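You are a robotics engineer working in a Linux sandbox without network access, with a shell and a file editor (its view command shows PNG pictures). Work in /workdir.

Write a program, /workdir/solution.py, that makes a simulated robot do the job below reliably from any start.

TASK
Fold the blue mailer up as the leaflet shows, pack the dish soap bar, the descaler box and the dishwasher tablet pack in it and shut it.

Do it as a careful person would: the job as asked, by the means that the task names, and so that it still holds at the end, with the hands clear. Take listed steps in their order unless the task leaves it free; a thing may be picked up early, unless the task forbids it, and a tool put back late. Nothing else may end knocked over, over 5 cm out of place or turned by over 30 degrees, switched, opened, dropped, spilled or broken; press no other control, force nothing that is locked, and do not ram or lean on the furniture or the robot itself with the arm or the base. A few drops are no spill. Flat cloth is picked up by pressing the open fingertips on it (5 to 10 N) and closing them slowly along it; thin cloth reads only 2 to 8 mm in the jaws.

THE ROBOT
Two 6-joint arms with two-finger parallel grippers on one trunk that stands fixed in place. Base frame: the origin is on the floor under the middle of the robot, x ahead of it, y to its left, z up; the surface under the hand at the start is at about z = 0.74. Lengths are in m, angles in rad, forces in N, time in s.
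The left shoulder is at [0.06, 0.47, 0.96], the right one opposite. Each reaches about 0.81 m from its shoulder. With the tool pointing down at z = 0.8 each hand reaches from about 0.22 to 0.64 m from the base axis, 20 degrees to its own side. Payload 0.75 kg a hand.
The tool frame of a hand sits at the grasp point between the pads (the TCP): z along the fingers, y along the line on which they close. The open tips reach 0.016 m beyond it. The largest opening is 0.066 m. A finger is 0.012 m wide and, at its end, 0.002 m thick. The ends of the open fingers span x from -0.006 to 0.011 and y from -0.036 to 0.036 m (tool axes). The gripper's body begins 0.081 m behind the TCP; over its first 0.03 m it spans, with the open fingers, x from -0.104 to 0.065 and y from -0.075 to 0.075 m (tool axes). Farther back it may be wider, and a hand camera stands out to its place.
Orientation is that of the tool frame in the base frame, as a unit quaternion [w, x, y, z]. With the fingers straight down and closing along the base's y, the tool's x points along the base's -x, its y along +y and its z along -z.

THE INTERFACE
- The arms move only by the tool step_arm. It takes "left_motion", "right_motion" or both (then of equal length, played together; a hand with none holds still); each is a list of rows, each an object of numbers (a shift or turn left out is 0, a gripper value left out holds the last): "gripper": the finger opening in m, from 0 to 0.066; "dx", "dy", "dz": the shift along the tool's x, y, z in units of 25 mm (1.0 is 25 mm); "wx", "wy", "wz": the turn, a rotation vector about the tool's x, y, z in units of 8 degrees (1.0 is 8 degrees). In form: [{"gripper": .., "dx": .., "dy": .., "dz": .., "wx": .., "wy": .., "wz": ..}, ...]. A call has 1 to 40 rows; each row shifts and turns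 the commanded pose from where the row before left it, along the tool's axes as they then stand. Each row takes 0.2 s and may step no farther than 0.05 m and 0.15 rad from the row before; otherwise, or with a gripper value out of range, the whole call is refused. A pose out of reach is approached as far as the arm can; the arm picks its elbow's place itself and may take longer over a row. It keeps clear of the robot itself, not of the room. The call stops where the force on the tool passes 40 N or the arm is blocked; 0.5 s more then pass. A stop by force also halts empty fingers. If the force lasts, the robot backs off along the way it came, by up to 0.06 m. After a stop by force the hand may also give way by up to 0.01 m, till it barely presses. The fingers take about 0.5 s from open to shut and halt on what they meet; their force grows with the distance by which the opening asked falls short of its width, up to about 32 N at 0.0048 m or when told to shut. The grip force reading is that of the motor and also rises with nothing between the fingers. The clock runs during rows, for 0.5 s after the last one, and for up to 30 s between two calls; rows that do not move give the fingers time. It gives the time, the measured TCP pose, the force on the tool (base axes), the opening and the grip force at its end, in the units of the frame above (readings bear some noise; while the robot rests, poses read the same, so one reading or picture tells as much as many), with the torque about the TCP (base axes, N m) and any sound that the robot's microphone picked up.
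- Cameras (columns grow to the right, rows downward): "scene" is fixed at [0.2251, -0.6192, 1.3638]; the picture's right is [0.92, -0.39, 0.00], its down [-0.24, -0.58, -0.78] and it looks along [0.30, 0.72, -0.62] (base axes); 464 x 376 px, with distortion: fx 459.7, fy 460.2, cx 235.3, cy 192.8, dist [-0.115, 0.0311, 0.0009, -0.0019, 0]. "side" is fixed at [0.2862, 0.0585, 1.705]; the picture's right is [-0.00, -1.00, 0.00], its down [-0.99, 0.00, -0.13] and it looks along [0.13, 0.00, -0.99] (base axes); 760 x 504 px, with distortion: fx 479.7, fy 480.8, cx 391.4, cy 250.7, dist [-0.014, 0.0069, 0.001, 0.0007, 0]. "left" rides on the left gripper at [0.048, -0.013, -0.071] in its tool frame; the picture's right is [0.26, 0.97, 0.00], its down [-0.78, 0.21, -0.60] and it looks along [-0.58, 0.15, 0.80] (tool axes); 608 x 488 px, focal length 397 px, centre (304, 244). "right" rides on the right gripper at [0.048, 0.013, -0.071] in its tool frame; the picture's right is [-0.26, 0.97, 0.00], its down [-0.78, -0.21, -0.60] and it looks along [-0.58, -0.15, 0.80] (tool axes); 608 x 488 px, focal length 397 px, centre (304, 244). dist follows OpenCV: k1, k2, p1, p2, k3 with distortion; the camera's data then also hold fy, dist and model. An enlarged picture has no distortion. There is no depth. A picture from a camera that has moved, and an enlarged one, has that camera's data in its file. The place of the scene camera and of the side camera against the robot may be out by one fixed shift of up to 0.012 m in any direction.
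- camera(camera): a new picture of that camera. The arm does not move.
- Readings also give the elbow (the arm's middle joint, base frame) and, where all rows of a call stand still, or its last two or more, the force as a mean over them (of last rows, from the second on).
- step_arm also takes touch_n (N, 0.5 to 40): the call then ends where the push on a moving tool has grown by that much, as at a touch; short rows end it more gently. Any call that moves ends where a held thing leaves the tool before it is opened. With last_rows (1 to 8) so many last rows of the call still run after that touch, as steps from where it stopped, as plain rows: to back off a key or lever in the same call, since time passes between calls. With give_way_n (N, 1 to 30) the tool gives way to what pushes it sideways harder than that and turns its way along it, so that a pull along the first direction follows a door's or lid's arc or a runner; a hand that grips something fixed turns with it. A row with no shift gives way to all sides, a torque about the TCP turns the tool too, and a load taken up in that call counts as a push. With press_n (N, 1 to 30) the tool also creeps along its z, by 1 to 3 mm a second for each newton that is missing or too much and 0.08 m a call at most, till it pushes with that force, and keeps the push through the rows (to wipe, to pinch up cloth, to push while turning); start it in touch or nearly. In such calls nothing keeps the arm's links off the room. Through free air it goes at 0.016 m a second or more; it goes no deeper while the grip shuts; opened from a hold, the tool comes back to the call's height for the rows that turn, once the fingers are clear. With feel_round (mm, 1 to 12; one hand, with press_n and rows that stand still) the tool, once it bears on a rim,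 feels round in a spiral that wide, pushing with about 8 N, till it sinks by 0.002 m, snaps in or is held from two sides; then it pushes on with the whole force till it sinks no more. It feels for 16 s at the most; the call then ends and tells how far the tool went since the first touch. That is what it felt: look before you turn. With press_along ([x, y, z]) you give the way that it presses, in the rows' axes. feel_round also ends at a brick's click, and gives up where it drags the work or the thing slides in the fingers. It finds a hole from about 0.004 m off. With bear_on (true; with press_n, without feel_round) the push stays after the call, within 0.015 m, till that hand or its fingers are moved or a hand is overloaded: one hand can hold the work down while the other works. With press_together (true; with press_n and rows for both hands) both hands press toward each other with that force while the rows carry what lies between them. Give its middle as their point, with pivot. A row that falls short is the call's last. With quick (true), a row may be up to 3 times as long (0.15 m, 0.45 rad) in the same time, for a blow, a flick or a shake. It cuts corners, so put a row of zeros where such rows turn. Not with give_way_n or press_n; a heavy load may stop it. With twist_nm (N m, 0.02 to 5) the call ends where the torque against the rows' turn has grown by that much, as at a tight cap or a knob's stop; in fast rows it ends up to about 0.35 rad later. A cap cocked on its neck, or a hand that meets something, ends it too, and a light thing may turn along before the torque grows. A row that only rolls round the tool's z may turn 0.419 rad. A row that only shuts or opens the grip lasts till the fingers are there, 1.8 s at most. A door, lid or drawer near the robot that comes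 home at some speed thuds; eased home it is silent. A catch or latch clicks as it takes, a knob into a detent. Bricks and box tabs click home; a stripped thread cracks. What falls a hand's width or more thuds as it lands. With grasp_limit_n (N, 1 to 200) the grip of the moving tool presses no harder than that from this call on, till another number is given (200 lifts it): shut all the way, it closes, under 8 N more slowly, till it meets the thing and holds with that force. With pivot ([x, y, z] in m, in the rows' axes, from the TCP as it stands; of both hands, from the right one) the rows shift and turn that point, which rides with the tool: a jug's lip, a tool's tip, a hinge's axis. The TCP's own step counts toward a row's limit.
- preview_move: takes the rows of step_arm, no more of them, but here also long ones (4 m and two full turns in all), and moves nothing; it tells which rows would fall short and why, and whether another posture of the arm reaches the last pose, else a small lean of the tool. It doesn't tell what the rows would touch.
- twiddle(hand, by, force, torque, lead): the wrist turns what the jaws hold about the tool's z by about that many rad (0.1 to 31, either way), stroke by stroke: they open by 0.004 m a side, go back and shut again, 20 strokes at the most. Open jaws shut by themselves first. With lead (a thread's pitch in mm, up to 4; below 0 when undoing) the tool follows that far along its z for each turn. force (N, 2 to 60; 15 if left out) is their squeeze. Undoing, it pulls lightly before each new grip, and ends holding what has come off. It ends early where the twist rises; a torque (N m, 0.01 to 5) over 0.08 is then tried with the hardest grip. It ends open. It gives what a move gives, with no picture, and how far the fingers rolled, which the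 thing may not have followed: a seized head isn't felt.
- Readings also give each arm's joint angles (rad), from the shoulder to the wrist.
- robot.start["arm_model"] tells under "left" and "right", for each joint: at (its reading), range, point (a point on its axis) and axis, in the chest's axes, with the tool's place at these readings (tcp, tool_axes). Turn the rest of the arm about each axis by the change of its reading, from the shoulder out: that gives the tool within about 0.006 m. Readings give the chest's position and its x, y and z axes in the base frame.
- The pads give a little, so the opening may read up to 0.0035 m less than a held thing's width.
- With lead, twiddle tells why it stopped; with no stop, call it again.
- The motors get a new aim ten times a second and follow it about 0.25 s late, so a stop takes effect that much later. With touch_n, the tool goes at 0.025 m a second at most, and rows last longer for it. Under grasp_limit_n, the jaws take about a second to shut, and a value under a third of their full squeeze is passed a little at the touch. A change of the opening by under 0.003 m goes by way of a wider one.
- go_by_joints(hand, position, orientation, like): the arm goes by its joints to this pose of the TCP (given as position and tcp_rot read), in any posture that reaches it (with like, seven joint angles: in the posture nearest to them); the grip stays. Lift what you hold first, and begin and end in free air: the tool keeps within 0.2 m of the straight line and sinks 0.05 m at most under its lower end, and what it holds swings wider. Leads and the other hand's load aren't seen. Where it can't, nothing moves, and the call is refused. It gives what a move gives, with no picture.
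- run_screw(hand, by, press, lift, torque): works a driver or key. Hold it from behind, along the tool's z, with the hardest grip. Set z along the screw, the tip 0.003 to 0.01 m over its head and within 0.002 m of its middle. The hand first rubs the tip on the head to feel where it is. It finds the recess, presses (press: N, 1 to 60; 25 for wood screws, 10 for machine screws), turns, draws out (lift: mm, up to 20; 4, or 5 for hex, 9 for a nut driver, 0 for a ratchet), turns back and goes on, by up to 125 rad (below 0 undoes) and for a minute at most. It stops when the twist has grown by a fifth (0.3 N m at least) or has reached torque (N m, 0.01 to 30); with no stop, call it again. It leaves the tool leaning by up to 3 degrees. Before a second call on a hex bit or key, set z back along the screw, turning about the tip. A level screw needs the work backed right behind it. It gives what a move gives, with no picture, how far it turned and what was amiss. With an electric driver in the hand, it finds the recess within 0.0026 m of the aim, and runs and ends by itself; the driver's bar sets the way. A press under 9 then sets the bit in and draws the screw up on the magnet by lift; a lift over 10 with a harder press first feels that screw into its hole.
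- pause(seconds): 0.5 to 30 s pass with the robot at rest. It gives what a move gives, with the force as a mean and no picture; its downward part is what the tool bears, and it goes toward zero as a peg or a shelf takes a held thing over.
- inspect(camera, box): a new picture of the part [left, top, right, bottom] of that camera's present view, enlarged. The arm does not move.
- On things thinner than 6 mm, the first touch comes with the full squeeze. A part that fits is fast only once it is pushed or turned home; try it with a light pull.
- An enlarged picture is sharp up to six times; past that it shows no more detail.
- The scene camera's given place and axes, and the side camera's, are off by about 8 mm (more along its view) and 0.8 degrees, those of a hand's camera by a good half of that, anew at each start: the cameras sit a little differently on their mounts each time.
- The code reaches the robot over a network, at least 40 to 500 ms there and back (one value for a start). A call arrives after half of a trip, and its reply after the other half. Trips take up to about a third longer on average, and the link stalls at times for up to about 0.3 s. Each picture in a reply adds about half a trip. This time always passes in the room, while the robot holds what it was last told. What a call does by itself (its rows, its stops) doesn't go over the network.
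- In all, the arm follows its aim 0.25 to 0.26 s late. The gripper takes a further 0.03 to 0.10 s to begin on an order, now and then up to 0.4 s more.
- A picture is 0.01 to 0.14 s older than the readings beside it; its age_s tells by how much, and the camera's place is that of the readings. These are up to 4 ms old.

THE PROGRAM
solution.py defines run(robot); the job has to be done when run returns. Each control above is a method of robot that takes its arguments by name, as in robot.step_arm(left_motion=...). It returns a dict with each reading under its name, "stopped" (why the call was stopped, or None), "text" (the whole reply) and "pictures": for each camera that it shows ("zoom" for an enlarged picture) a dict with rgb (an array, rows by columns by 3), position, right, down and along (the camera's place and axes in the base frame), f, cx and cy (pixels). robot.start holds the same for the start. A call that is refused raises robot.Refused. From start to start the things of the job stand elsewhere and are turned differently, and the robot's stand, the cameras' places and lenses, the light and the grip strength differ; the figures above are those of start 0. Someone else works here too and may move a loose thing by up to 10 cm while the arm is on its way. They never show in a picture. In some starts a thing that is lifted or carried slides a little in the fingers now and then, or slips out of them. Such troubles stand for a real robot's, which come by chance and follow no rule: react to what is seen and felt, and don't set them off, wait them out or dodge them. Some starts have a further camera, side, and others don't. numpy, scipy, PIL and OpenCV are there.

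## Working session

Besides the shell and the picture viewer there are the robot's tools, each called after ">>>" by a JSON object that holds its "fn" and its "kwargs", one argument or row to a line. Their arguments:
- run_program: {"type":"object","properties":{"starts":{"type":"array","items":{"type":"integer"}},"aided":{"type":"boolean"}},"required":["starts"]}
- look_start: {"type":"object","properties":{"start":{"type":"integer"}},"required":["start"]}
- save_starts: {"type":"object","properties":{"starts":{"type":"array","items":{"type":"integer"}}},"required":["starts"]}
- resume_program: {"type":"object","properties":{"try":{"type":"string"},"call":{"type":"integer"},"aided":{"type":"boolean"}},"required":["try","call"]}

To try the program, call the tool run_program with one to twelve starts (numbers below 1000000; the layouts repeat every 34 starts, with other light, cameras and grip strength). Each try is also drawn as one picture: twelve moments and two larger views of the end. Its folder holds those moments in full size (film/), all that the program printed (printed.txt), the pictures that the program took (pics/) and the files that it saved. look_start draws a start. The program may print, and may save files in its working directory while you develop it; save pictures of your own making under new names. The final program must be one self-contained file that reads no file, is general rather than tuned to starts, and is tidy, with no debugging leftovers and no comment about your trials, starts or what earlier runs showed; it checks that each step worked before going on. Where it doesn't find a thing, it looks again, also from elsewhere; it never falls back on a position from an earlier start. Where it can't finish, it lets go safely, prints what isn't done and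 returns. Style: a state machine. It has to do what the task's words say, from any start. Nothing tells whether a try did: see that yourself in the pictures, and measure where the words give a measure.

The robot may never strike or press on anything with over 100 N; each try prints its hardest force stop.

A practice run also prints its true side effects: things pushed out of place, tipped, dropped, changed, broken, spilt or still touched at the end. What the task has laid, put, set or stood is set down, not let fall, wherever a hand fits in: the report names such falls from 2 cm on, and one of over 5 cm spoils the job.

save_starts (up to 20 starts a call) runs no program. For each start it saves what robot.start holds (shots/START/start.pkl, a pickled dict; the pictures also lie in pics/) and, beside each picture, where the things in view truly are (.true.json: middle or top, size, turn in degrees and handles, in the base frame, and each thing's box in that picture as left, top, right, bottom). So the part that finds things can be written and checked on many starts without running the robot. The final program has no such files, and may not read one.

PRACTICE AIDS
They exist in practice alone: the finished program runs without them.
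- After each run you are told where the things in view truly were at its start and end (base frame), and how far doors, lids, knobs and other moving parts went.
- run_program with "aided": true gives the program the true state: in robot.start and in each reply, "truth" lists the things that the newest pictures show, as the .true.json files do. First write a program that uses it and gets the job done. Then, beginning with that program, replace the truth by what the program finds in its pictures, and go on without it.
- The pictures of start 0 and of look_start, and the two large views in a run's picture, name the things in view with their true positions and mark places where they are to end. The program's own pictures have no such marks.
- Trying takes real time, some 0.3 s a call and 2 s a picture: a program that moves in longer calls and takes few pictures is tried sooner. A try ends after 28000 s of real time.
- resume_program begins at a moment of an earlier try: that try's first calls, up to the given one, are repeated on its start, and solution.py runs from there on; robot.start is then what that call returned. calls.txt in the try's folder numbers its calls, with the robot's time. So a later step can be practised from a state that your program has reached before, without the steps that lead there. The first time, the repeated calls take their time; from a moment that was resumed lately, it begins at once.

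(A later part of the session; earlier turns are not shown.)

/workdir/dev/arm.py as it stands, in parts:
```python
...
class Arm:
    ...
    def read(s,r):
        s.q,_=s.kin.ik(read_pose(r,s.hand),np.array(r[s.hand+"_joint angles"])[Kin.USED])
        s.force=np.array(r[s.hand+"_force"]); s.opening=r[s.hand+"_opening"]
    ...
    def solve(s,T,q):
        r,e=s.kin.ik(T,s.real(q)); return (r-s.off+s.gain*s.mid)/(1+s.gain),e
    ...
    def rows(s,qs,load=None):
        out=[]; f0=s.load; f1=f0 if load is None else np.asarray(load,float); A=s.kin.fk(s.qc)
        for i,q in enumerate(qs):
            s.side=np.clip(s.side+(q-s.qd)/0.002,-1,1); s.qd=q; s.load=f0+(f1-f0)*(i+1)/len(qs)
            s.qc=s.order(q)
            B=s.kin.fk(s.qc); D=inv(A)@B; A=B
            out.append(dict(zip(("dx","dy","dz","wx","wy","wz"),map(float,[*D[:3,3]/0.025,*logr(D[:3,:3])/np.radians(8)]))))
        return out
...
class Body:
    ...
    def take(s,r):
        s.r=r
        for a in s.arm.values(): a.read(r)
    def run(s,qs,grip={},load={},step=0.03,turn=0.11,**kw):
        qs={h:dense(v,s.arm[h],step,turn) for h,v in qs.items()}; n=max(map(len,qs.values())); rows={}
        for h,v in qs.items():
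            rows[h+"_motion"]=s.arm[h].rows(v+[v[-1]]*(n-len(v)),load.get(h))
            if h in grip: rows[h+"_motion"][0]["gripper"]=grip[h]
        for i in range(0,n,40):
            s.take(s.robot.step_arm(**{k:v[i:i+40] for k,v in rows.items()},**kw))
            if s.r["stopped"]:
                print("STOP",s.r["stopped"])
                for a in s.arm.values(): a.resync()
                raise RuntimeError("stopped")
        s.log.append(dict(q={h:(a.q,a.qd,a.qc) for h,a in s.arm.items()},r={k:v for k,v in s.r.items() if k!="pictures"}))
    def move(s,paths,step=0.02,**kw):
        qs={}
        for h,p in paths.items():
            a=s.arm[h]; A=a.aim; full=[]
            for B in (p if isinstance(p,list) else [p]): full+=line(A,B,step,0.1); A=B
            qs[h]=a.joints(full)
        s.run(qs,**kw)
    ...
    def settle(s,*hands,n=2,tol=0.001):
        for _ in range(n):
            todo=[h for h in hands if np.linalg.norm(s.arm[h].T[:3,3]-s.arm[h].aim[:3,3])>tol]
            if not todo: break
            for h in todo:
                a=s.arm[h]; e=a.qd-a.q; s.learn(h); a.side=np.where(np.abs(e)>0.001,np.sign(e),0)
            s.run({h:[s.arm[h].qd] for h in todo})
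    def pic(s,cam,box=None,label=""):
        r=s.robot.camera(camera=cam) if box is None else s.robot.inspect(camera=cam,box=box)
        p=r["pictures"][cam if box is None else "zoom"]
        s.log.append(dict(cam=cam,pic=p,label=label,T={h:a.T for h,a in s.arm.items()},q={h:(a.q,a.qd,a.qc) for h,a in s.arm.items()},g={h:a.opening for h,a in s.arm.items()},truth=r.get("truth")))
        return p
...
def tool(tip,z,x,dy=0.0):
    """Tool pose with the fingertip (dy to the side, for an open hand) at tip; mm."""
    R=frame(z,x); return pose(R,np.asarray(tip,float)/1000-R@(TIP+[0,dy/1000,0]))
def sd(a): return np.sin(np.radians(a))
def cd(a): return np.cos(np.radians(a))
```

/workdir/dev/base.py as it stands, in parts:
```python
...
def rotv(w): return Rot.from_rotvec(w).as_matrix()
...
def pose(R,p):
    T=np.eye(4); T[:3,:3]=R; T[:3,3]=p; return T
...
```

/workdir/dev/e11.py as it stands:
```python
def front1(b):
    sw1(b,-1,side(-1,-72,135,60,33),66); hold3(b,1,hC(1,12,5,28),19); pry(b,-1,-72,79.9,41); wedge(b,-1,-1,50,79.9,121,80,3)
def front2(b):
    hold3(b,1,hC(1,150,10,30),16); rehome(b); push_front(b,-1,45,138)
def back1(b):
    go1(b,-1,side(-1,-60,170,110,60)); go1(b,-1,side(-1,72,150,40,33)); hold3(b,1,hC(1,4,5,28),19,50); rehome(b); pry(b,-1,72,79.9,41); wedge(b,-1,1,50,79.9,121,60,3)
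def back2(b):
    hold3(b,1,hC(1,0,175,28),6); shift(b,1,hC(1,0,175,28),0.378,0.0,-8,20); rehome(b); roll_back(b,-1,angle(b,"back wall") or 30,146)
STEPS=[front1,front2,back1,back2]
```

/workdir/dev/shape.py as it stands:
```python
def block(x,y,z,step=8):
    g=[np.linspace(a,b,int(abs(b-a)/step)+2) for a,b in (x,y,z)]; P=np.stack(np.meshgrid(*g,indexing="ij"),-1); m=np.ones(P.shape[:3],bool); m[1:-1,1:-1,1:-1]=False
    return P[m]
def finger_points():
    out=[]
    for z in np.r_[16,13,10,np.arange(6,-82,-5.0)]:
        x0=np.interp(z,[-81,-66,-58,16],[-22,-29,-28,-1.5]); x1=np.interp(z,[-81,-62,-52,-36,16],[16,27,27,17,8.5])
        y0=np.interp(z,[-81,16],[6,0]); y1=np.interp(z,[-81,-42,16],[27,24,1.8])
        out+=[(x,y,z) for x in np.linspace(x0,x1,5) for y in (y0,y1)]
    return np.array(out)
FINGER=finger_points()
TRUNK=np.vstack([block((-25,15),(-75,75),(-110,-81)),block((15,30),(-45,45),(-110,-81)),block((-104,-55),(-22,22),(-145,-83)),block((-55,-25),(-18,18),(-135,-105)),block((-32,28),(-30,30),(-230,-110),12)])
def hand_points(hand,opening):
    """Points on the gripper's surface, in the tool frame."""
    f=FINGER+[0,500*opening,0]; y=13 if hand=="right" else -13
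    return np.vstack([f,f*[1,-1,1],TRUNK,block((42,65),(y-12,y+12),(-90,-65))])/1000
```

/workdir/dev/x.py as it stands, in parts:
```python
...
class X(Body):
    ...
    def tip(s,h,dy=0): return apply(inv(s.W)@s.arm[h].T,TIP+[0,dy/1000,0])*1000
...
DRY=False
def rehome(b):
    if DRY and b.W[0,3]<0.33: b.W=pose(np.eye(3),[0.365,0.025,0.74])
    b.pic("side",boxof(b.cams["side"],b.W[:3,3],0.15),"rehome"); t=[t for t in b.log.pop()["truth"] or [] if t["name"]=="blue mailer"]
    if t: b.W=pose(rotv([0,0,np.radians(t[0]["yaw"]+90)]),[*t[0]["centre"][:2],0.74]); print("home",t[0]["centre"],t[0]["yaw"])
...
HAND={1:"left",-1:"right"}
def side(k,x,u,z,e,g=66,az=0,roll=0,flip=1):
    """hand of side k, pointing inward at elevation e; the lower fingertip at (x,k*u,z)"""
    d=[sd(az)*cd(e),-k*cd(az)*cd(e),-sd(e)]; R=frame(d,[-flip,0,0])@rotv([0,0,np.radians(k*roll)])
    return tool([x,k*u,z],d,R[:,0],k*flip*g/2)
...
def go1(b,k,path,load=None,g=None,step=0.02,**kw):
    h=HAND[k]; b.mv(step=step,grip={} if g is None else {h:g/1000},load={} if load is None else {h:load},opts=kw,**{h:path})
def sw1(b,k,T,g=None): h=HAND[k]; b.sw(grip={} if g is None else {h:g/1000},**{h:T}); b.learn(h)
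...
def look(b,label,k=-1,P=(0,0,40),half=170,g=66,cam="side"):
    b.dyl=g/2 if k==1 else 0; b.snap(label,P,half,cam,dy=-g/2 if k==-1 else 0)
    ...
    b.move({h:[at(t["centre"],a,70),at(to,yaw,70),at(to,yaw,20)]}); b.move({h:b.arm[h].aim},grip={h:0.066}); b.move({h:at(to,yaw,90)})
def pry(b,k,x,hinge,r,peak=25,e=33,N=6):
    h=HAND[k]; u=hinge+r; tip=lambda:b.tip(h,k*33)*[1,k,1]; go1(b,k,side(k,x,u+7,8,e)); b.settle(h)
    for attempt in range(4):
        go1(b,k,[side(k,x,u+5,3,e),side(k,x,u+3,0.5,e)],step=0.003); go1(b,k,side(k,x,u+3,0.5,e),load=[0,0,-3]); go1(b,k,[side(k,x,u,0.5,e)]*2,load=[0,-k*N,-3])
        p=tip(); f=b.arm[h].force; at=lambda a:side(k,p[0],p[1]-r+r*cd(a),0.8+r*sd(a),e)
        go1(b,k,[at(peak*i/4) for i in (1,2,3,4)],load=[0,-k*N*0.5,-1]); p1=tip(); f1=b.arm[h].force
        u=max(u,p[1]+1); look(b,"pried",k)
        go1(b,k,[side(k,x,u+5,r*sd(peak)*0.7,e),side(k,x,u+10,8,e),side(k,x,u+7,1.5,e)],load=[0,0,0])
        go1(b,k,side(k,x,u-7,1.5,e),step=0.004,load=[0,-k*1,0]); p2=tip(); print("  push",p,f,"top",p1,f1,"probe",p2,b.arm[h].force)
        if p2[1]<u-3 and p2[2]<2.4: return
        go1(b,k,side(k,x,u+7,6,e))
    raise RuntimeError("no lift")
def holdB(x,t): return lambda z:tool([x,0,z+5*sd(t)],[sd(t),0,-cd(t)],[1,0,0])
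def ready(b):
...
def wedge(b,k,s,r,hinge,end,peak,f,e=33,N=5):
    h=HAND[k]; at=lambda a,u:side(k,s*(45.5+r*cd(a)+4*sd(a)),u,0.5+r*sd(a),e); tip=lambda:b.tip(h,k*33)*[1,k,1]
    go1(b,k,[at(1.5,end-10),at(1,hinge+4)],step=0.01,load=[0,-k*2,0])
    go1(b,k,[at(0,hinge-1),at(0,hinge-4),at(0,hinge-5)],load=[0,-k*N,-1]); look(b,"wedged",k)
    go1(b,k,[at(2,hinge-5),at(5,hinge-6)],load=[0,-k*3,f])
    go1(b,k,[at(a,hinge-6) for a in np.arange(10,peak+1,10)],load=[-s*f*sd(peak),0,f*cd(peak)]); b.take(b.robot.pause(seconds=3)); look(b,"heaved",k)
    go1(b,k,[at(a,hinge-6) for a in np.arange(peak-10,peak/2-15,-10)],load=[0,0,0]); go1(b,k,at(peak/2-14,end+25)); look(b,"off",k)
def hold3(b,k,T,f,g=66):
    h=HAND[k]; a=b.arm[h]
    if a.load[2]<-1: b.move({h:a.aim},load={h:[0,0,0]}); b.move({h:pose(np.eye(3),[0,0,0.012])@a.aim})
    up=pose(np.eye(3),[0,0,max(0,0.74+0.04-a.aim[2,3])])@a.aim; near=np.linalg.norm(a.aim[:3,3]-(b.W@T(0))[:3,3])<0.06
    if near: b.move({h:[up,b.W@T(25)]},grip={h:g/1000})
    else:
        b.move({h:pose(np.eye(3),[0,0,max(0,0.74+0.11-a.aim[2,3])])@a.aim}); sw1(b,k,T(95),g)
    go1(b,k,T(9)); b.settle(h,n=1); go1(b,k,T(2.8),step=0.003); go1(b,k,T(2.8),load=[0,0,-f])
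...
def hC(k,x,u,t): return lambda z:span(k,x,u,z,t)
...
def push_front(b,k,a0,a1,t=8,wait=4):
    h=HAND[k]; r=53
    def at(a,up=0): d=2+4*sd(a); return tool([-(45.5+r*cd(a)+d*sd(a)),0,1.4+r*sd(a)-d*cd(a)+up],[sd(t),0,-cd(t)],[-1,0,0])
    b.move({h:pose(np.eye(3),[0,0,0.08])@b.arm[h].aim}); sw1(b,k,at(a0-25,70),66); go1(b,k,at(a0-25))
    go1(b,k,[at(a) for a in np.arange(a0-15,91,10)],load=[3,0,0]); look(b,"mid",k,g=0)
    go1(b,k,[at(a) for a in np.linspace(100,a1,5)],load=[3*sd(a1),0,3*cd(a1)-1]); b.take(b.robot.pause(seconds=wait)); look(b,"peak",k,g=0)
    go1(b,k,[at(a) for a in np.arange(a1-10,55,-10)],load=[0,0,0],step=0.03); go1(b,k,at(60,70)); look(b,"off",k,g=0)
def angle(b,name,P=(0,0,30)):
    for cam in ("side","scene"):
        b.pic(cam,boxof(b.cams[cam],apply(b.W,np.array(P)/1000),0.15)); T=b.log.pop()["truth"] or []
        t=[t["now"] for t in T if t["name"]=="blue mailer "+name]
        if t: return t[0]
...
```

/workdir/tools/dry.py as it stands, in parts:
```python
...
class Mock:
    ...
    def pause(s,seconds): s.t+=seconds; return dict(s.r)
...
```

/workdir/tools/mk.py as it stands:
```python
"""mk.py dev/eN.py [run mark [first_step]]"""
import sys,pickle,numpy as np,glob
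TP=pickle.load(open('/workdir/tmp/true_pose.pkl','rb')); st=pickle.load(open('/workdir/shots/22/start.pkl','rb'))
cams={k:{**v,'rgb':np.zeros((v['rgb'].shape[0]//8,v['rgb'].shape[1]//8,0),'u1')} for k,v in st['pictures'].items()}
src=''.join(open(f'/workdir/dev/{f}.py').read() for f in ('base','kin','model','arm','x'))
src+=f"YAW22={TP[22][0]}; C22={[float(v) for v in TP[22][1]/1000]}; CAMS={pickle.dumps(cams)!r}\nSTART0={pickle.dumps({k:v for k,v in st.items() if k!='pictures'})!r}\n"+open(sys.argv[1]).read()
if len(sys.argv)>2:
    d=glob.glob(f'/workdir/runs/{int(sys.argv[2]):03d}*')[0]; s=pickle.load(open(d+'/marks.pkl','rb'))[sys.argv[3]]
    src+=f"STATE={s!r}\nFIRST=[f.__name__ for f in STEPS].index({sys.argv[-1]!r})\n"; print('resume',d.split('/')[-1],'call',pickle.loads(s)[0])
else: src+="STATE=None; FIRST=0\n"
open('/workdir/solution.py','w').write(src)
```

View /workdir/start0/pics/000_scene.png

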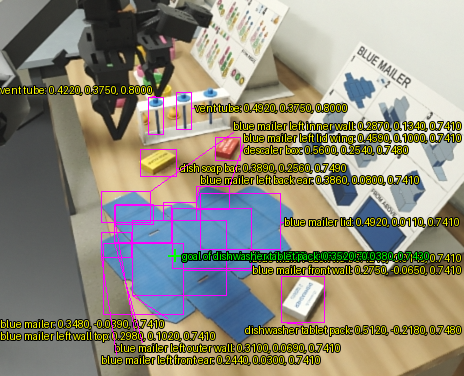

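View /workdir/start0/pics/000_side.png

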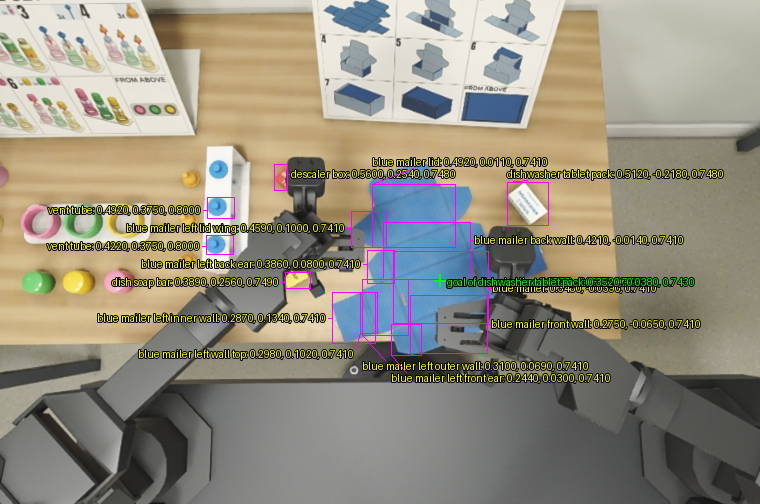

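```bash
cd /workdir; cat runs/029_start22/printed.txt; ls runs/029_start22 tmp; cat tools/lib.py tools/geo.py tools/des.py tools/mont.py
```

```text
pried L 14 5 6 / -0 -4 20 R -72 -115 18 / 1 -4 -3 | M[0 1 1] y-1 t0 Rfront ear=24
  push [-70.8 119.4   0.4] [-0.1 -9.1  7.4] top [-72.1 114.9  17.9] [ 0.6 -3.5 -2.6] probe [-73.5 113.3   1.6] [-1.  -2.9  1.6]
wedged L 14 5 6 / -0 -3 21 R -96 -75 0 / -3 -11 9 | M[0 1 1] y-1 t0 Rfront ear=28 front=6
heaved L 14 6 6 / 1 -3 20 R -54 -78 45 / -5 -3 -3 | M[0 2 1] y-1 t0 Rfront ear=22 front=88
off L 15 6 6 / 0 -2 21 R -91 -144 22 / 2 2 -2 | M[0 2 1] y-1 t0 Rfront ear=14 front=48
home [0.362, 0.027, 0.742] -91.0
mid L 146 3 6 / 1 -4 19 R -39 -4 56 / -5 -5 1 | M[0 0 5] y-1 t4 Rfront ear=13 back=3 front=102
peak L 146 3 6 / 1 -5 19 R -13 -1 38 / -7 -6 3 | Lfront ear=-4 M[0 0 3] y-1 t2 Rfront ear=-4 back=2 front=138
off L 146 3 6 / 1 -4 19 R -79 0 114 / -0 0 -2 | M[0 0 2] y-1 t0 Rfront ear=3 front=79
home [0.362, 0.027, 0.741] -91.0
pried L 5 5 5 / 0 -5 19 R 63 -107 18 / -0 -0 -2 | M[0 1 1] y0 t0 Rfront ear=3 front=79
  push [ 72.3 120.3   0.7] [ 0.1 -6.1  3.4] top [ 62.6 106.7  18.2] [-0.3 -0.2 -1.7] probe [ 72.3 118.5   0.8] [-6.7 -8.9  4.7]
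pried L 5 6 6 / 0 -2 20 R 71 -115 15 / 1 -4 -1 | M[0 2 1] y0 t0 Rback ear=19 Rfront ear=4 front=79
  push [ 71.  118.7   0.5] [ -2.  -11.3   9.7] top [ 70.6 115.3  14.6] [ 0.8 -4.5 -1.4] probe [ 72.8 117.5   0.8] [-6.  -8.3  7.1]
wedged L 8 9 5 / -0 -0 22 R 94 -72 1 / -5 -12 6 | M[3 6 1] y3 t0 Rback ear=28 Rfront ear=4 front=79
heaved L 7 9 6 / -1 -0 22 R 64 -66 45 / 3 2 -2 | M[2 6 1] y3 t0 Rback ear=44 Rfront ear=4 front=79
off L 7 9 6 / -1 1 21 R 96 -147 14 / 3 2 -2 | M[2 6 1] y3 t0 Rback ear=33 Rfront ear=4 front=79
home [0.367, 0.009, 0.742] -97.0
ERR right cannot reach [ 0.6 -0.2  0.8] [  9.  72.  73. 103.  80. 125.]
marks {'front1': 19, 'front2': 45, 'back1': 65, 'back2': 104}
runs/029_start22:
calls.txt
film
film.png
log.pkl
marks.pkl
pics
printed.txt
solution.py

tmp:
a.png
an8.py
b.png
id.pkl
log.pkl
marks.pkl
ov0.png
ov1.png
ov2.png
rect.pkl
t.py
true_pose.pkl
import sys,pickle,glob,json,os
sys.path.insert(0,'/workdir/tools'); from mont import mont
for f in ('base','kin','model'): exec(open(f'/workdir/dev/{f}.py').read())
np.set_printoptions(precision=1,suppress=True,linewidth=200)
TP=pickle.load(open('/workdir/tmp/true_pose.pkl','rb'))
def true_M(s): y,c=TP[s%34]; return flat_pose(c[0]/1000,c[1]/1000,y)
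def start(s): return pickle.load(open(f'/workdir/shots/{s}/start.pkl','rb'))
def draw(cam,M,ang={},T=None,col=(0,255,255),im=None,z=THICK/2):
    im=cam.rgb[:,:,::-1].copy() if im is None else im; pp=panel_poses(ang)
    for n in NAMES:
        p=np.array(PANELS[n][1])/1000; p=np.vstack([np.linspace(a,b,6) for a,b in zip(p,np.roll(p,-1,0))]); P=apply(M@pp[n],np.c_[p,np.full(len(p),z)])
        TT=cam.T if T is None else T; uv=cam.project(P,TT); ok=(P-TT[:3,3])@TT[:3,2]>0.01
        for i in range(len(uv)-1):
            if ok[i] and ok[i+1]: cv2.line(im,tuple(np.int32(uv[i]*8)),tuple(np.int32(uv[i+1]*8)),col,1,cv2.LINE_AA,3)
    return im
exec(open('/workdir/dev/shape.py').read())
from scipy.spatial import cKDTree
def panel_gap(P,M,ang,names=None):
    """distance (mm) of points to each panel"""
    pp=panel_poses(ang); out={}
    for n in names or NAMES:
        Q=apply(inv(M@pp[n]),P)*1000; poly=np.array(PANELS[n][1]); a=poly; b=np.roll(poly,-1,0); d=b-a
        t=np.clip(((Q[:,None,:2]-a)*d).sum(2)/(d*d).sum(1),0,1); e=np.linalg.norm(Q[:,None,:2]-a-t[...,None]*d,axis=2).min(1)
        cross=((a[:,1]>Q[:,1:2])!=(b[:,1]>Q[:,1:2]))&(Q[:,:1]<a[:,0]+(Q[:,1:2]-a[:,1])*d[:,0]/np.where(d[:,1]==0,1e-9,d[:,1]))
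        e[cross.sum(1)%2==1]=0; out[n]=np.hypot(e,np.maximum(np.abs(Q[:,2])-1.4,0)).min()
    return out
def views(M,ang,hands,size=420,span=0.42,c=(0,0,0.09)):
    """three orthographic views in the mailer frame; hands: list of (hand,T,opening)"""
    pp=panel_poses(ang); ims=[]
    for U,V in (([0,-1,0],[0,0,-1]),([1,0,0],[0,0,-1]),([0,-1,0],[-1,0,0])):
        im=np.full((size,size,3),255,'u1'); f=lambda P:np.int32((np.c_[(P-c)@U,(P-c)@V]/span+0.5)*size)
        for h,T,g in hands:
            for u in f(apply(inv(M)@T,hand_points(h,g))): cv2.circle(im,tuple(map(int,u)),1,(0,0,200) if h=='right' else (0,150,0),-1)
        for n in NAMES:
            p=np.array(PANELS[n][1])/1000; cv2.polylines(im,[f(apply(pp[n],np.c_[p,0*p[:,0]]))],True,(200,80,0),1)
        ims.append(im)
    return np.hstack(ims)
exec(open('/workdir/tools/lib.py').read()); exec(open('/workdir/dev/arm.py').read()); exec(open('/workdir/tools/geo.py').read())
ST=start(22); ARM={h:Arm(ST,h) for h in HANDS}; W=pose(np.eye(3),[0.365,0,0.74]); MID=pose(np.eye(3),[0,0,0.0014])
def fine(h,g):
    P=hand_points(h,g); return P
def signed(P,ang):
    """per panel: (gap mm, index of the nearest hand point); a negative gap means the hand has points on both sides"""
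    pp=panel_poses(ang); out={}
    for n in NAMES:
        Q=apply(inv(MID@pp[n]),P)*1000; poly=np.array(PANELS[n][1]); a=poly; b=np.roll(poly,-1,0); d=b-a
        t=np.clip(((Q[:,None,:2]-a)*d).sum(2)/(d*d).sum(1),0,1); e=np.linalg.norm(Q[:,None,:2]-a-t[...,None]*d,axis=2).min(1)
        ins=(((a[:,1]>Q[:,1:2])!=(b[:,1]>Q[:,1:2]))&(Q[:,:1]<a[:,0]+(Q[:,1:2]-a[:,1])*d[:,0]/np.where(d[:,1]==0,1e-9,d[:,1]))).sum(1)%2==1
        e0=e.copy(); e[ins]=0; g=np.hypot(e,np.maximum(np.abs(Q[:,2])-1.4,0)); i=g.argmin(); gap=g[i]
        near=ins&(np.abs(Q[:,2])<5)
        if near.any() and Q[near,2].min()<0<Q[near,2].max(): i=np.flatnonzero(near)[e0[near].argmax()]; gap=-e0[i]
        out[n]=(gap,i)
    return out
def chk(h,T,g,ang,label='',lim=10,other=None):
    L=hand_points(h,g); P=apply(T,L); o=[]
    for n,(gap,i) in signed(P,ang).items():
        if gap<lim: o.append('%s %.0f@(%d,%d,%d)'%(n.replace('left ','L').replace('right ','R'),gap,*L[i]*1000))
    try: q=np.degrees(best_joints(ARM[h],W@T)).round().astype(int); qs=str(q[3:])
    except RuntimeError as e: qs='UNREACH '+str(e)[-40:]
    A=apply(W,P); far=L[:,2]<-0.03; pl=np.maximum(A[:,0]-0.175,A[:,2]-0.83).min()*1000
    s=' oth %.0f'%(cKDTree(P).query(apply(other[1],hand_points(other[0],other[2])))[0].min()*1000) if other else ''
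    print(label,h[0],qs,'tab %.0f'%(P[far,2].min()*1000),'plate %.0f'%pl if pl<40 else '','xmax %.0f'%(P[:,0].max()*1000),s,'|','; '.join(o))
def azel(az,e): return [cd(e)*cd(az),cd(e)*sd(az),-sd(e)]
def pic(items,out='/workdir/tmp/a.png',**k): cv2.imwrite(out,np.vstack([views(np.eye(4),a,hs,**k) for a,hs in items]))
import cv2,glob,numpy as np,sys
def mont(fs,out,W=2,sz=(700,600),labels=None):
    t=[]
    for i,f in enumerate(fs):
        im=cv2.imread(f) if isinstance(f,str) else f
        s=min(sz[0]/im.shape[1],sz[1]/im.shape[0]); im=cv2.resize(im,None,fx=s,fy=s,interpolation=cv2.INTER_AREA if s<1 else cv2.INTER_CUBIC)
        c=np.zeros((sz[1],sz[0],3),np.uint8); c[:im.shape[0],:im.shape[1]]=im[:sz[1],:sz[0]]
        lab=labels[i] if labels else (f.split('/')[-1][:-4] if isinstance(f,str) else '')
        cv2.putText(c,lab,(4,16),0,0.5,(0,0,0),3); cv2.putText(c,lab,(4,16),0,0.5,(0,255,255),1); t.append(c)
    while len(t)%W: t.append(t[0]*0)
    cv2.imwrite(out,np.vstack([np.hstack(t[i:i+W]) for i in range(0,len(t),W)]))
if __name__=='__main__':
    W=int(sys.argv[1]); w=int(sys.argv[2]); fs=sys.argv[3:]
    mont(fs,'/workdir/tmp/a.png',W,(w,int(w*0.81)))
```

```bash
cd /workdir; python3 - <<'E'
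s=open('dev/arm.py').read()
s=s.replace('''            if h in grip: rows[h+"_motion"][0]["gripper"]=grip[h]
''','''            if isinstance(grip.get(h),tuple):
                last,end=grip[h]
                for row,g in zip(rows[h+"_motion"],np.linspace(last,end,len(v)+1)[1:]):
                    if g==end or (abs(g-last)>=0.0032 and abs(g-end)>=0.0032): row["gripper"]=last=float(g)
            elif h in grip: rows[h+"_motion"][0]["gripper"]=grip[h]
''')
open('dev/arm.py','w').write(s)
s=open('dev/x.py').read()
s=s.replace('grip={} if g is None else {h:g/1000},load={} if load','grip={} if g is None else {h:tuple(v/1000 for v in g) if isinstance(g,tuple) else g/1000},load={} if load')
s+='''
def up(b,k,z,dy=0): h=HAND[k]; b.move({h:pose(np.eye(3),[0,k*dy/1000,z/1000])@b.arm[h].aim})
def unload(b,k): h=HAND[k]; b.move({h:b.arm[h].aim},load={h:[0,0,0]})
def front_pinch(k,a,u=35,t=35,r=25,dz=0):
    w=np.array([-cd(a),0,sd(a)]); y=np.array([0,k,0.]); return tool(np.array([-45.55,0,1.4+dz])+r*w+u*y,-cd(t)*w-sd(t)*y,y)
def ear_sweep(b,k,s,a,end=150,e=45,rw=22,rho=32,wait=3):
    w=np.array([s*cd(a),0,sd(a)]); n=np.array([-s*sd(a),0,cd(a)]); y=np.array([0,k,0.])
    def at(f,dz=0):
        p=np.array([s*45.55,k*79.9,1.4+dz])+rw*w+rho*(cd(f)*y+sd(f)*n)-4*(-sd(f)*y+cd(f)*n)
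        return side(k,p[0],k*p[1],p[2],e,0,flip=-1)
    T=at(-25); sw1(b,k,pose(np.eye(3),[0,k*0.05,0.06])@T,0); go1(b,k,T)
    go1(b,k,[at(f) for f in np.linspace(-10,end,14)]); b.take(b.robot.pause(seconds=wait)); look(b,"ear peak",k,g=0)
    go1(b,k,[at(f) for f in np.linspace(end-15,60,7)]); go1(b,k,pose(np.eye(3),[0,k*0.06,0.03])@at(60)); look(b,"ear off",k,g=0)
def jaw(k,u,z,e,g,inner,x=0):
    """hand in the y-z plane, housing to the front; the inner or the outer fingertip at (u,z)"""
    return side(k,x,u,z,e,-g if inner else g,flip=-1)
def flap(b,k,x=0):
    arc=lambda a,r=116:(83.3+r*cd(a)+2*sd(a),1.4+r*sd(a)-2*cd(a))
    over=lambda a,r=50:(81.5-r*sd(a)+2*cd(a),66+r*cd(a)+2*sd(a))
    go1(b,k,[jaw(k,*arc(a),33,66,0,x) for a in np.linspace(8,45,6)]); look(b,"45",k)
    go1(b,k,[jaw(k,*arc(45+40*s),33+12*s,66*(1-s),0,x) for s in np.linspace(0,1,9)[1:]],g=(66,0),step=0.03); look(b,"85",k,g=0)
    go1(b,k,[jaw(k,*over(a),50+a*0.45,0,1,x) for a in np.linspace(0,50,6)]); look(b,"o50",k,g=0)
    go1(b,k,[jaw(k,*over(50+25*s),72+8*s,66*s,1,x) for s in np.linspace(0,1,9)[1:]],g=(0,66),step=0.03); look(b,"o75",k,g=-66)
    go1(b,k,[jaw(k,*over(75+50*s),80+10*s,66,1,x) for s in np.linspace(0,1,7)[1:]]); look(b,"o125",k,g=-66)
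    u0,z0=over(125)
    go1(b,k,[jaw(k,u0+(60-u0)*s,z0+(22-z0)*s,90,66-40*s,1,x) for s in np.linspace(0,1,7)[1:]],g=(66,26)); look(b,"g26",k,g=-26)
    go1(b,k,[jaw(k,60+15*s,22-4*s,90,26-16*s,1,x) for s in np.linspace(0,1,5)[1:]],g=(26,10)); print(b.r["text"][-300:]); look(b,"g10",k,g=-10)
    go1(b,k,[jaw(k,75,18,90,10,1,x)]*2,g=0); print(b.r["text"][-300:]); look(b,"shut",k,g=-10)
    go1(b,k,[jaw(k,75,18,90,10,1,x)]*2,g=40); up(b,k,100); look(b,"off",k,g=0); look(b,"off",k,cam="scene")
'''
open('dev/x.py','w').write(s)
E
cat > dev/e13.py <<'E'
def back1(b):
    go1(b,-1,side(-1,-60,170,110,60)); unload(b,1); up(b,1,110)
    sw1(b,1,front_pinch(1,79,r=85,u=70),40); go1(b,1,front_pinch(1,79)); b.settle("left",n=1); go1(b,1,[front_pinch(1,79)]*2,g=0); go1(b,1,front_pinch(1,79),load=[0,0,-8]); look(b,"pinched",1,g=0); print(b.arm["left"].opening)
def ear(b):
    ear_sweep(b,-1,-1,79)
def fork(b):
    go1(b,-1,jaw(-1,240,60,33,66,0),g=66); go1(b,1,front_pinch(1,79,dz=30),load=[0,0,0]); go1(b,-1,[jaw(-1,240,7,33,66,0),jaw(-1,199,7,33,66,0)]); look(b,"fork",-1)
    go1(b,1,front_pinch(1,79),load=[0,0,0]);  go1(b,1,front_pinch(1,79),load=[0,0,-10]); look(b,"down",-1)
def roll(b): flap(b,-1)
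STEPS=[back1,ear,fork,roll]
E
python3 tools/mk.py dev/e13.py 29 back1 && python3 tools/dry.py
```

```text
resume 029_start22 call 65
ERR right out of reach [ 0.4 -0.1  0.9] [ 43.  23. 107.  56.  33. 184.]
dry ok 19 calls 39 s  call 9 ['ear:463', 'ear_sweep:438'] gap 9000 plate 9 low 18
```

```bash
cd /workdir; cat > tmp/t.py <<'E'
exec(open('/workdir/tools/des.py').read())
s=open('/workdir/dev/x.py').read(); exec(s[s.index('HAND={1'):])
for yaw in (0,-20,20):
  W=pose(rotv([0,0,np.radians(yaw)]),[0.365,0,0.74])
  for fl in (-1,1):
    o=[]
    for u,z,e,g in ((199,7,33,66),(165,85,33,66),(95,117,45,0),(45,100,72,0),(35,80,80,-66),(41,37,90,-66),(75,18,90,-10)):
        T=side(-1,0,u,z,e,g,flip=fl); a=ARM['right']
        best=[]
        for roll in (0,1.3,-1.3):
            q,err=a.solve(W@T,np.array([0.9,0.4,1.8,roll,0.9,0.5]))
            if q[4]<0: q=q+[0,0,0,np.pi,-2*q[4],np.pi]
            q[[3,5]]=(q[[3,5]]+np.pi)%(2*np.pi)-np.pi
            if err<1e-3: best=q
        o.append(str(np.degrees(best[3:]).round().astype(int)))
    print(yaw,fl,*o)
E
python3 tmp/t.py
```

```text
0 -1 [ 96  53 114] [ 89  49 132] [ 70  37 161] [  15   49 -139] [   8   52 -134] [   0   59 -127] [   0   56 -128]
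0 1 [ 95  53 -65] [ 88  50 -47] [ 69  38 -18] [15 49 40] [ 8 53 45] [ 0 60 52] [ 0 56 52]
-20 -1 [145  54  93] [136  36 111] [ 98  16 155] [   7   42 -110] [   4   48 -108] [   0   57 -105] [   0   54 -105]
-20 1 [143  53 -87] [134  36 -68] [ 96  17 -24] [ 8 43 69] [ 4 48 71] [ 0 57 75] [ 0 54 74]
20 -1 [ 66  67 133] [ 65  68 143] [ 55  58 160] [  19   59 -162] [  10   59 -157] [   0   62 -149] [   0   59 -150]
20 1 [ 65  67 -46] [ 65  68 -36] [ 54  59 -20] [19 60 18] [10 61 22] [ 0 63 30] [ 0 60 30]
```

```bash
cd /workdir; python3 - <<'E'
s=open('dev/x.py').read()
s=s.replace("return side(k,p[0],k*p[1],p[2],e,0,flip=-1)","return side(k,p[0],k*p[1],p[2],e,0,flip=-s)")
s=s[:s.index("def flap(b,k")]
s+='''arc=lambda a,r=116:(83.3+r*cd(a)+2*sd(a),1.4+r*sd(a)-2*cd(a))
over=lambda a,r=50:(81.5-r*sd(a)+2*cd(a),66+r*cd(a)+2*sd(a))
def flap1(b,k,x=0):
    go1(b,k,[jaw(k,*arc(a),33,66,0,x) for a in np.linspace(8,45,6)]); look(b,"45",k)
    go1(b,k,[jaw(k,*arc(a),33,66,0,x) for a in np.linspace(52,88,6)]); look(b,"88",k)
    go1(b,k,[jaw(k,*over(a),33,66,0,x) for a in np.linspace(10,70,5)]); look(b,"o70",k)
    go1(b,k,[jaw(k,*over(a),33,66,0,x) for a in np.linspace(55,10,4)]+[jaw(k,*arc(a),33,66,0,x) for a in (80,70,60)]+[jaw(k,190,110,33,66,0,x)],step=0.03); look(b,"off",k)
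def flap2(b,k,x=0):
    sw1(b,k,jaw(k,165,110,68,66,1,x),66)
    go1(b,k,[jaw(k,*arc(a,112),68,66,1,x) for a in np.linspace(55,88,5)]); look(b,"88",k,g=-66)
    go1(b,k,[jaw(k,*over(75*s),68+12*s,66,1,x) for s in np.linspace(0,1,7)[1:]]); look(b,"o75",k,g=-66)
    go1(b,k,[jaw(k,*over(75+45*s),80+10*s,66,1,x) for s in np.linspace(0,1,7)[1:]]); look(b,"o120",k,g=-66)
def flap3(b,k,x=0):
    u0,z0=over(120)
    go1(b,k,[jaw(k,u0+(60-u0)*s,z0+(22-z0)*s,90,66-40*s,1,x) for s in np.linspace(0,1,7)[1:]],g=(66,26)); look(b,"g26",k,g=-26)
    go1(b,k,[jaw(k,60+15*s,22-4*s,90,26-16*s,1,x) for s in np.linspace(0,1,5)[1:]],g=(26,10)); print(b.r["text"][-200:]); look(b,"g10",k,g=-10)
    go1(b,k,[jaw(k,75,18,90,10,1,x)]*2,g=0); print(b.r["text"][-200:]); look(b,"shut",k,g=-10); print(b.arm[HAND[k]].opening)
    go1(b,k,[jaw(k,75,18,90,10,1,x)]*2,g=40); up(b,k,100,40); look(b,"off",k,g=0); look(b,"off",k,cam="scene")
'''
open('dev/x.py','w').write(s)
s=open('dev/e13.py').read()
s=s.replace("def roll(b): flap(b,-1)\nSTEPS=[back1,ear,fork,roll]","def r1(b): flap1(b,-1)\ndef r2(b): flap2(b,-1)\ndef r3(b): flap3(b,-1)\nSTEPS=[back1,ear,fork,r1,r2,r3]")
s=s.replace("go1(b,-1,jaw(-1,240,60,33,66,0),g=66)","sw1(b,-1,jaw(-1,240,80,33,66,0),66)")
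open('dev/e13.py','w').write(s)
E
python3 tools/mk.py dev/e13.py 29 back1 && python3 tools/dry.py
```

```text
resume 029_start22 call 65

dry ok 31 calls 68 s
```

>>> {"fn": "resume_program", "kwargs": {
  "try": "029_start22",
  "call": 65,
  "aided": true
}}

```text
start 22: the program ran to its end; ended at 161 s after 50 calls; force stops 1, the hardest at 40 N; side effects: none; picture: runs/031_start22/film.png
truly, at the start (base frame, m): blue mailer middle [0.305, 0.025, 0.741], turned -91.0 degrees; dish soap bar middle [0.287, 0.337, 0.749], turned -31.0 degrees; blue mailer inside top [0.309, 0.025, 0.743], turned -91.0 degrees; descaler box middle [0.521, 0.192, 0.748], turned -110.0 degrees; dishwasher tablet pack middle [0.476, -0.189, 0.748], turned -54.0 degrees; vent tube middle [0.442, 0.425, 0.8], turned -90.0 degrees; vent tube middle [0.372, 0.425, 0.8], turned -90.0 degrees; vent tube middle [0.512, 0.425, 0.8], turned -90.0 degrees; blue mailer right wall top middle [0.303, -0.125, 0.741], turned to -0.0 degrees (shut 90.0, open 0.0); blue mailer right outer wall middle [0.304, -0.09, 0.741], turned to -0.0 degrees (shut 90.0, open 0.0); blue mailer right back ear middle [0.379, -0.075, 0.741], turned to 0.0 degrees (shut 90.0, open 0.0); blue mailer right inner wall middle [0.303, -0.159, 0.741], turned to -0.0 degrees (shut 90.0, open 0.0); blue mailer right front ear middle [0.229, -0.074, 0.741], turned to -0.0 degrees (shut 90.0, open 0.0); blue mailer right lid wing middle [0.456, -0.071, 0.741], turned to 0.0 degrees (shut 90.0, open 0.0); blue mailer back wall middle [0.382, 0.024, 0.741], turned to -0.0 degrees (shut 90.0, open 0.0); blue mailer front wall middle [0.228, 0.026, 0.741], turned to 0.0 degrees (shut 90.0, open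 0.0)
truly, at the end (base frame, m): blue mailer middle [0.363, 0.039, 0.742], turned -96.0 degrees; dish soap bar middle [0.287, 0.337, 0.749], turned -31.0 degrees; blue mailer inside top [0.367, 0.039, 0.743], turned -96.0 degrees; descaler box middle [0.521, 0.192, 0.748], turned -110.0 degrees; dishwasher tablet pack middle [0.258, -0.302, 0.748], turned 0.0 degrees; blue mailer front wall middle [0.287, 0.047, 0.742], turned to 0.0 degrees (shut 90.0, open 0.0); blue mailer left front ear middle [0.299, 0.146, 0.742], turned to 0.1 degrees (shut 90.0, open 0.0); blue mailer left outer wall middle [0.375, 0.154, 0.742], turned to 0.0 degrees (shut 90.0, open 0.0); blue mailer right wall top middle [0.348, -0.11, 0.742], turned to 0.3 degrees (shut 90.0, open 0.0); blue mailer right outer wall middle [0.352, -0.075, 0.742], turned to 0.0 degrees (shut 90.0, open 0.0); blue mailer right front ear middle [0.278, -0.052, 0.743], turned to 4.8 degrees (shut 90.0, open 0.0); blue mailer right inner wall middle [0.345, -0.144, 0.742], turned to -0.0 degrees (shut 90.0, open 0.0); blue mailer left wall top middle [0.379, 0.188, 0.742], turned to 0.4 degrees (shut 90.0, open 0.0); blue mailer back wall middle [0.44, 0.031, 0.742], turned to -0.0 degrees (shut 90.0, open 0.0); blue mailer right back ear middle [0.428, -0.067, 0.742], turned to 0.1 degrees (shut 90.0, open 0.0); blue mailer left back ear middle [0.448, 0.131, 0.742], turned to 0.3 degrees (shut 90.0, open 0.0)
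truly, parts that move: blue mailer right wall top turns from 90 (shut) to 0 (open) degrees: -0 at the start, -0 to 0.7 on the way, 0.3 at the end; blue mailer right outer wall turns from 90 (shut) to 0 (open) degrees: -0 at the start, -0 to 0.3 on the way, 0 at the end; blue mailer right back ear turns from 90 (shut) to 0 (open) degrees: 0 at the start, 0 to 0.1 on the way, 0.1 at the end; blue mailer right inner wall turns from 90 (shut) to 0 (open) degrees: -0 at the start, -0 to -0 on the way, -0 at the end; blue mailer right front ear turns from 90 (shut) to 0 (open) degrees: -0 at the start, -0 to 8.3 on the way, 4.8 at the end; blue mailer right lid wing turns from 90 (shut) to 0 (open) degrees: 0 at the start, 0 to 0.2 on the way, 0.2 at the end; blue mailer back wall turns from 90 (shut) to 0 (open) degrees: -0 at the start, -0 to 0.1 on the way, -0 at the end; blue mailer front wall turns from 90 (shut) to 0 (open) degrees: 0 at the start, 0 to 0.3 on the way, 0 at the end
pinched L -53 37 24 / -0 -1 1 R -47 -170 128 / 1 2 -1 | M[ 1 12  2] y-6 t0 Rfront ear=5
0.0
ear peak L -53 38 22 / 0 -0 1 R -27 -68 23 / -0 -2 2 | M[ 1 12  2] y-6 t0 Rfront ear=5
ear off L -54 39 22 / 0 0 1 R -18 -174 58 / 1 1 -2 | M[ 1 12  2] y-6 t0 Rfront ear=5
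fork L -52 34 60 / 1 -1 -2 R -0 -175 57 / -1 -1 1 | M[ 1 12  2] y-6 t0 Rfront ear=5
down L -51 37 22 / 0 0 0 R 0 -174 57 / -1 -1 2 | M[ 1 12  2] y-6 t0 Rfront ear=5
45 L -52 38 21 / -0 -0 1 R 0 -137 135 / -1 -0 -3 | M[ 1 12  2] y-6 t0 Rfront ear=5
88 L -52 38 21 / -1 1 0 R -2 -59 170 / -2 -2 -0 | M[ 1 12  2] y-6 t0 Rfront ear=5
o70 L -52 38 21 / 0 2 0 R -5 -5 135 / -2 -3 1 | M[ 1 12  2] y-6 t0 Rfront ear=5
off L -52 38 20 / -0 1 0 R 3 -159 165 / 2 2 -2 | M[ 1 12  2] y-6 t0 Rfront ear=5
88 L -53 39 19 / -1 1 0 R -8 -152 84 / -2 -2 1 | M[ 1 12  2] y-6 t0 Rfront ear=5
o75 L -53 39 19 / -0 -0 -0 R -14 -101 61 / -2 -3 0 | M[ 1 12  2] y-6 t0 Rfront ear=5
o120 L -53 39 19 / -0 1 0 R -16 -105 32 / -3 -5 1 | M[ 1 12  2] y-6 t0 Rfront ear=5
g26 L -53 39 19 / 0 1 1 R -15 -88 13 / 1 1 1 | M[ 1 12  2] y-6 t0 Rfront ear=5
oints allow a turn about the tool's z of: [5.061, -0.873]
chest position: [-0.0001, 0.0002, 0.9601]
chest axes: [[1.0, 0.0, 0.0], [0.0, 1.0, 0.0], [0.0, 0.0, 1.0]]
stops so far: 1, the hardest at 40 N
g10 L -53 39 19 / 0 -1 -0 R -16 -87 10 / 3 4 -2 | M[ 1 12  2] y-6 t0 Rfront ear=5
oints allow a turn about the tool's z of: [5.061, -0.873]
chest position: [-0.0001, 0.0002, 0.9601]
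chest axes: [[1.0, 0.0, 0.0], [0.0, 1.0, 0.0], [0.0, 0.0, 1.0]]
stops so far: 1, the hardest at 40 N
shut L -53 39 19 / -0 1 -0 R -17 -89 10 / -0 0 -1 | M[ 1 12  2] y-6 t0 Rfront ear=5
0.0
off L -53 39 18 / 0 0 0 R -14 -118 113 / 2 4 -0 | M[ 1 12  2] y-6 t0 Rfront ear=5
off L -53 39 18 / 0 0 0 R -15 -85 113 / 2 4 -0 | M[ 1 12  2] y-6 t0 Rfront ear=5
marks {'back1': 65, 'ear': 74, 'fork': 82, 'r1': 89, 'r2': 97, 'r3': 105, 'end': 115}
```

```bash
cd /workdir; head -50 runs/029_start22/calls.txt | cut -c1-150; echo; head -8 runs/031_start22/calls.txt | cut -c1-200; grep -n -i stop runs/031_start22/calls.txt | head; ls runs/031_start22/film; cat runs/030_start22/printed.txt | head -30; cat dev/e12.py
```

```text
1 1.9 s go_by_joints
2 3.9 s go_by_joints
3 5.1 s step_arm
4 6.3 s step_arm
5 7.0 s step_arm
6 8.2 s step_arm
7 9.0 s step_arm
8 10.6 s step_arm
9 11.4 s step_arm
10 12.8 s step_arm
11 14.5 s step_arm
12 14.6 s inspect
13 14.7 s inspect
14 19.9 s step_arm
15 21.2 s step_arm
16 22.6 s step_arm
17 27.0 s step_arm
18 27.9 s step_arm
19 29.8 s step_arm
20 32.8 s step_arm
21 33.5 s step_arm
22 35.7 s step_arm
23 37.4 s step_arm
24 38.3 s step_arm
25 39.4 s step_arm
26 40.2 s step_arm
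27 41.3 s step_arm
28 42.1 s step_arm
29 43.5 s step_arm
30 44.2 s step_arm
31 45.2 s step_arm
32 46.5 s step_arm
33 46.6 s inspect
34 47.8 s step_arm
35 49.2 s step_arm
36 51.0 s step_arm
37 52.1 s step_arm
38 52.2 s inspect
39 53.2 s step_arm
40 55.6 s step_arm
41 59.2 s pause
42 59.2 s inspect
43 60.9 s step_arm
44 62.2 s step_arm
45 62.3 s inspect
46 63.1 s step_arm
47 63.8 s step_arm
48 65.2 s step_arm
49 66.8 s step_arm
50 68.3 s step_arm

1 1.9 s go_by_joints
2 3.9 s go_by_joints
3 5.1 s step_arm
4 6.3 s step_arm
5 7.0 s step_arm
6 8.2 s step_arm
7 9.0 s step_arm
8 10.6 s step_arm
00_28s.png
01_39s.png
02_51s.png
03_59s.png
04_70s.png
05_81s.png
06_95s.png
07_108s.png
08_122s.png
09_129s.png
10_152s.png
11_161s.png
72
[0.5 1.4 1.6 0.5 1.  1.1 1.3 1.  1.  2.1]
[-0.6 -0.6 -1.1 -0.7 -1.5 -1.  -1.  -1.  -1.4 -1.6]
[-1.9 -2.4 -1.6 -2.  -2.2 -1.1 -0.7 -0.  -1.7 -0.4]
[[-1 -1 -2 -1 -1 -1 -1 -1 -1 -3]
 [ 3  4  2  2  2  1  1  0  1  1]
 [-1 -2 -1 -1  0  0 -1  0 -1 -2]
 [ 1  1  1 -2  0  1  0 -1 -5 -3]
 [ 0 -1 -1 -1 -2 -1 -1 -1 -2  0]
 [-1 -2  0  1  0  0  1  2  5  4]] [ 1.   1.  -1.   0.1 -1.   1. ]
72
[0.6 0.5 0.9 1.4 1.  1.1 1.6 1.8 1.6 1.9]
[-1.4 -1.1 -0.6 -1.3 -1.9 -1.8 -1.3 -1.7 -1.5 -0.9]
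[-0.7 -1.1  0.3  0.3 -1.  -1.3 -0.9 -1.2 -2.2 -1.4]
-72
[ 0.8  0.1  0.1 -0.7  0.   0.3  0.7  1.7  1.   0.6]
[-2.2 -2.  -2.  -2.  -2.8 -2.8 -2.7 -2.1 -1.5 -2.2]
[-1.5 -2.  -1.8 -2.2 -1.5 -1.9 -1.3 -2.5 -1.8 -1.5]
[[ -3  -1  -1  -1  -3  -3  -4  -4  -3  -3]
 [  1   1   0   0  -1   0  -1   3   2   0]
 [  2   2   1   1   2   1   0  -2  -1   1]
 [  0  -1  -4  -4  -8  -8 -10  -8  -5  -6]
 [  0  -3  -4  -4  -4  -4  -4  -2  -1  -1]
 [  0   6  10   8  10  10  12  10   5   5]] [ 1.  1. -1.  1. -1.  1.]
-72
[-0.1 -0.5 -0.2 -0.4  0.3 -0.3 -0.3  0.8 -0.   1.4]
[-1.9 -1.3 -1.7 -1.6 -2.3 -3.  -2.1 -2.4 -3.1 -2.4]
[-0.1 -1.1 -1.1 -2.2 -2.3 -1.7 -1.4 -1.  -1.  -1.5]
marks {'test': 19, 'end': 60}
def test(b):
    k=-1; h="right"; a=b.arm[h]; sw1(b,-1,side(-1,72,135,60,33),66); a.trim*=0
    for x in (72,-72):
      for rep in range(2):
        go1(b,k,[side(k,x,126,32,33),side(k,x,140,28,33),side(k,x,134,22,33)]); E=[err(b,h)]; Q=[a.q-a.qd]
        for u in (131,128,125,122,119,113,107,95,83):
            go1(b,k,side(k,x,u,22,33),step=0.004); E.append(err(b,h)); Q.append(a.q-a.qd)
        print(x,*np.array(E).T,sep="\n")
        if rep==0: print(np.round(np.degrees(Q).T*10).astype(int),a.side)
STEPS=[test]
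```

```bash
cd /workdir
python3 - <<'E'
s=open('dev/x.py').read()
i=s.index("def pry("); j=s.index("def holdB")
s=s[:i]+'''def pry(b,k,x,hinge,r,peak=38,e=33,N=7,name=""):
    h=HAND[k]; u=hinge+r; tip=lambda:b.tip(h,k*33)*[1,k,1]; go1(b,k,side(k,x,u+8,8,e)); b.settle(h)
    for attempt in range(4):
        go1(b,k,[side(k,x,u+6,4,e),side(k,x,u+4,1,e)],step=0.003); go1(b,k,side(k,x,u+4,1,e),load=[0,0,-3]); p0=tip(); go1(b,k,[side(k,x,u,1,e)]*2,load=[0,-k*N,-3])
        p=tip(); f=b.arm[h].force; at=lambda a:side(k,x,p[1]-r+r*cd(a),0.8+r*sd(a),e)
        go1(b,k,[at(peak*i/5) for i in (1,2,3,4,5)],load=[0,-k*N*0.6*cd(peak),-N*0.6*sd(peak)+1]); p1=tip(); f1=b.arm[h].force; look(b,"pried",k)
        go1(b,k,[side(k,x,u+5,r*sd(peak)*0.8,e),side(k,x,u+12,10,e),side(k,x,u+9,5,e)],load=[0,0,0]); b.pic(h,label="before")
        go1(b,k,side(k,x,u-12,5,e),step=0.005); p2=tip(); print("  down",p0,"push",p,f,"top",p1,f1,"probe",p2,b.arm[h].force); b.pic(h,label="probe")
        if DRY or angle(b,name)>8: return
        go1(b,k,side(k,x,u+8,8,e))
    raise RuntimeError("no lift")
'''+s[j:]
s=s.replace("go1(b,k,[at(1.5,end-10),at(1,hinge+4)],step=0.01,load=[0,-k*2,0])\n    go1(b,k,[at(0,hinge-1),at(0,hinge-4),at(0,hinge-5)],load=[0,-k*N,-1])","go1(b,k,[at(4,end-20),at(3,hinge+6)],step=0.007,load=[0,-k*2,0])\n    go1(b,k,[at(2,hinge),at(2,hinge-4),at(2,hinge-5)],load=[0,-k*N,0])")
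s=s.replace("go1(b,k,[at(2,hinge-5),at(5,hinge-6)]","go1(b,k,[at(4,hinge-5),at(6,hinge-6)]")
open('dev/x.py','w').write(s)
s=open('dev/e13.py').read()
s='''def front1(b):
    sw1(b,-1,side(-1,-72,135,60,33),66); hold3(b,1,hC(1,12,5,28),19); rehome(b); pry(b,-1,-72,79.9,41,name="right front ear"); wedge(b,-1,-1,50,79.9,121,80,3)
def front2(b):
    hold3(b,1,hC(1,150,10,30),16); rehome(b); push_front(b,-1,45,138)
    if not DRY and angle(b,"front wall")<70: raise RuntimeError("front")
'''+s.replace("STEPS=[","STEPS=[front1,front2,").replace("unload(b,1); up(b,1,110)","unload(b,1); up(b,1,110); rehome(b)")
open('dev/e13.py','w').write(s)
E
python3 tools/mk.py dev/e13.py 21 hold front1 && python3 tools/dry.py
```

```text
resume 021_start22 call 19

dry ok 64 calls 125 s
```

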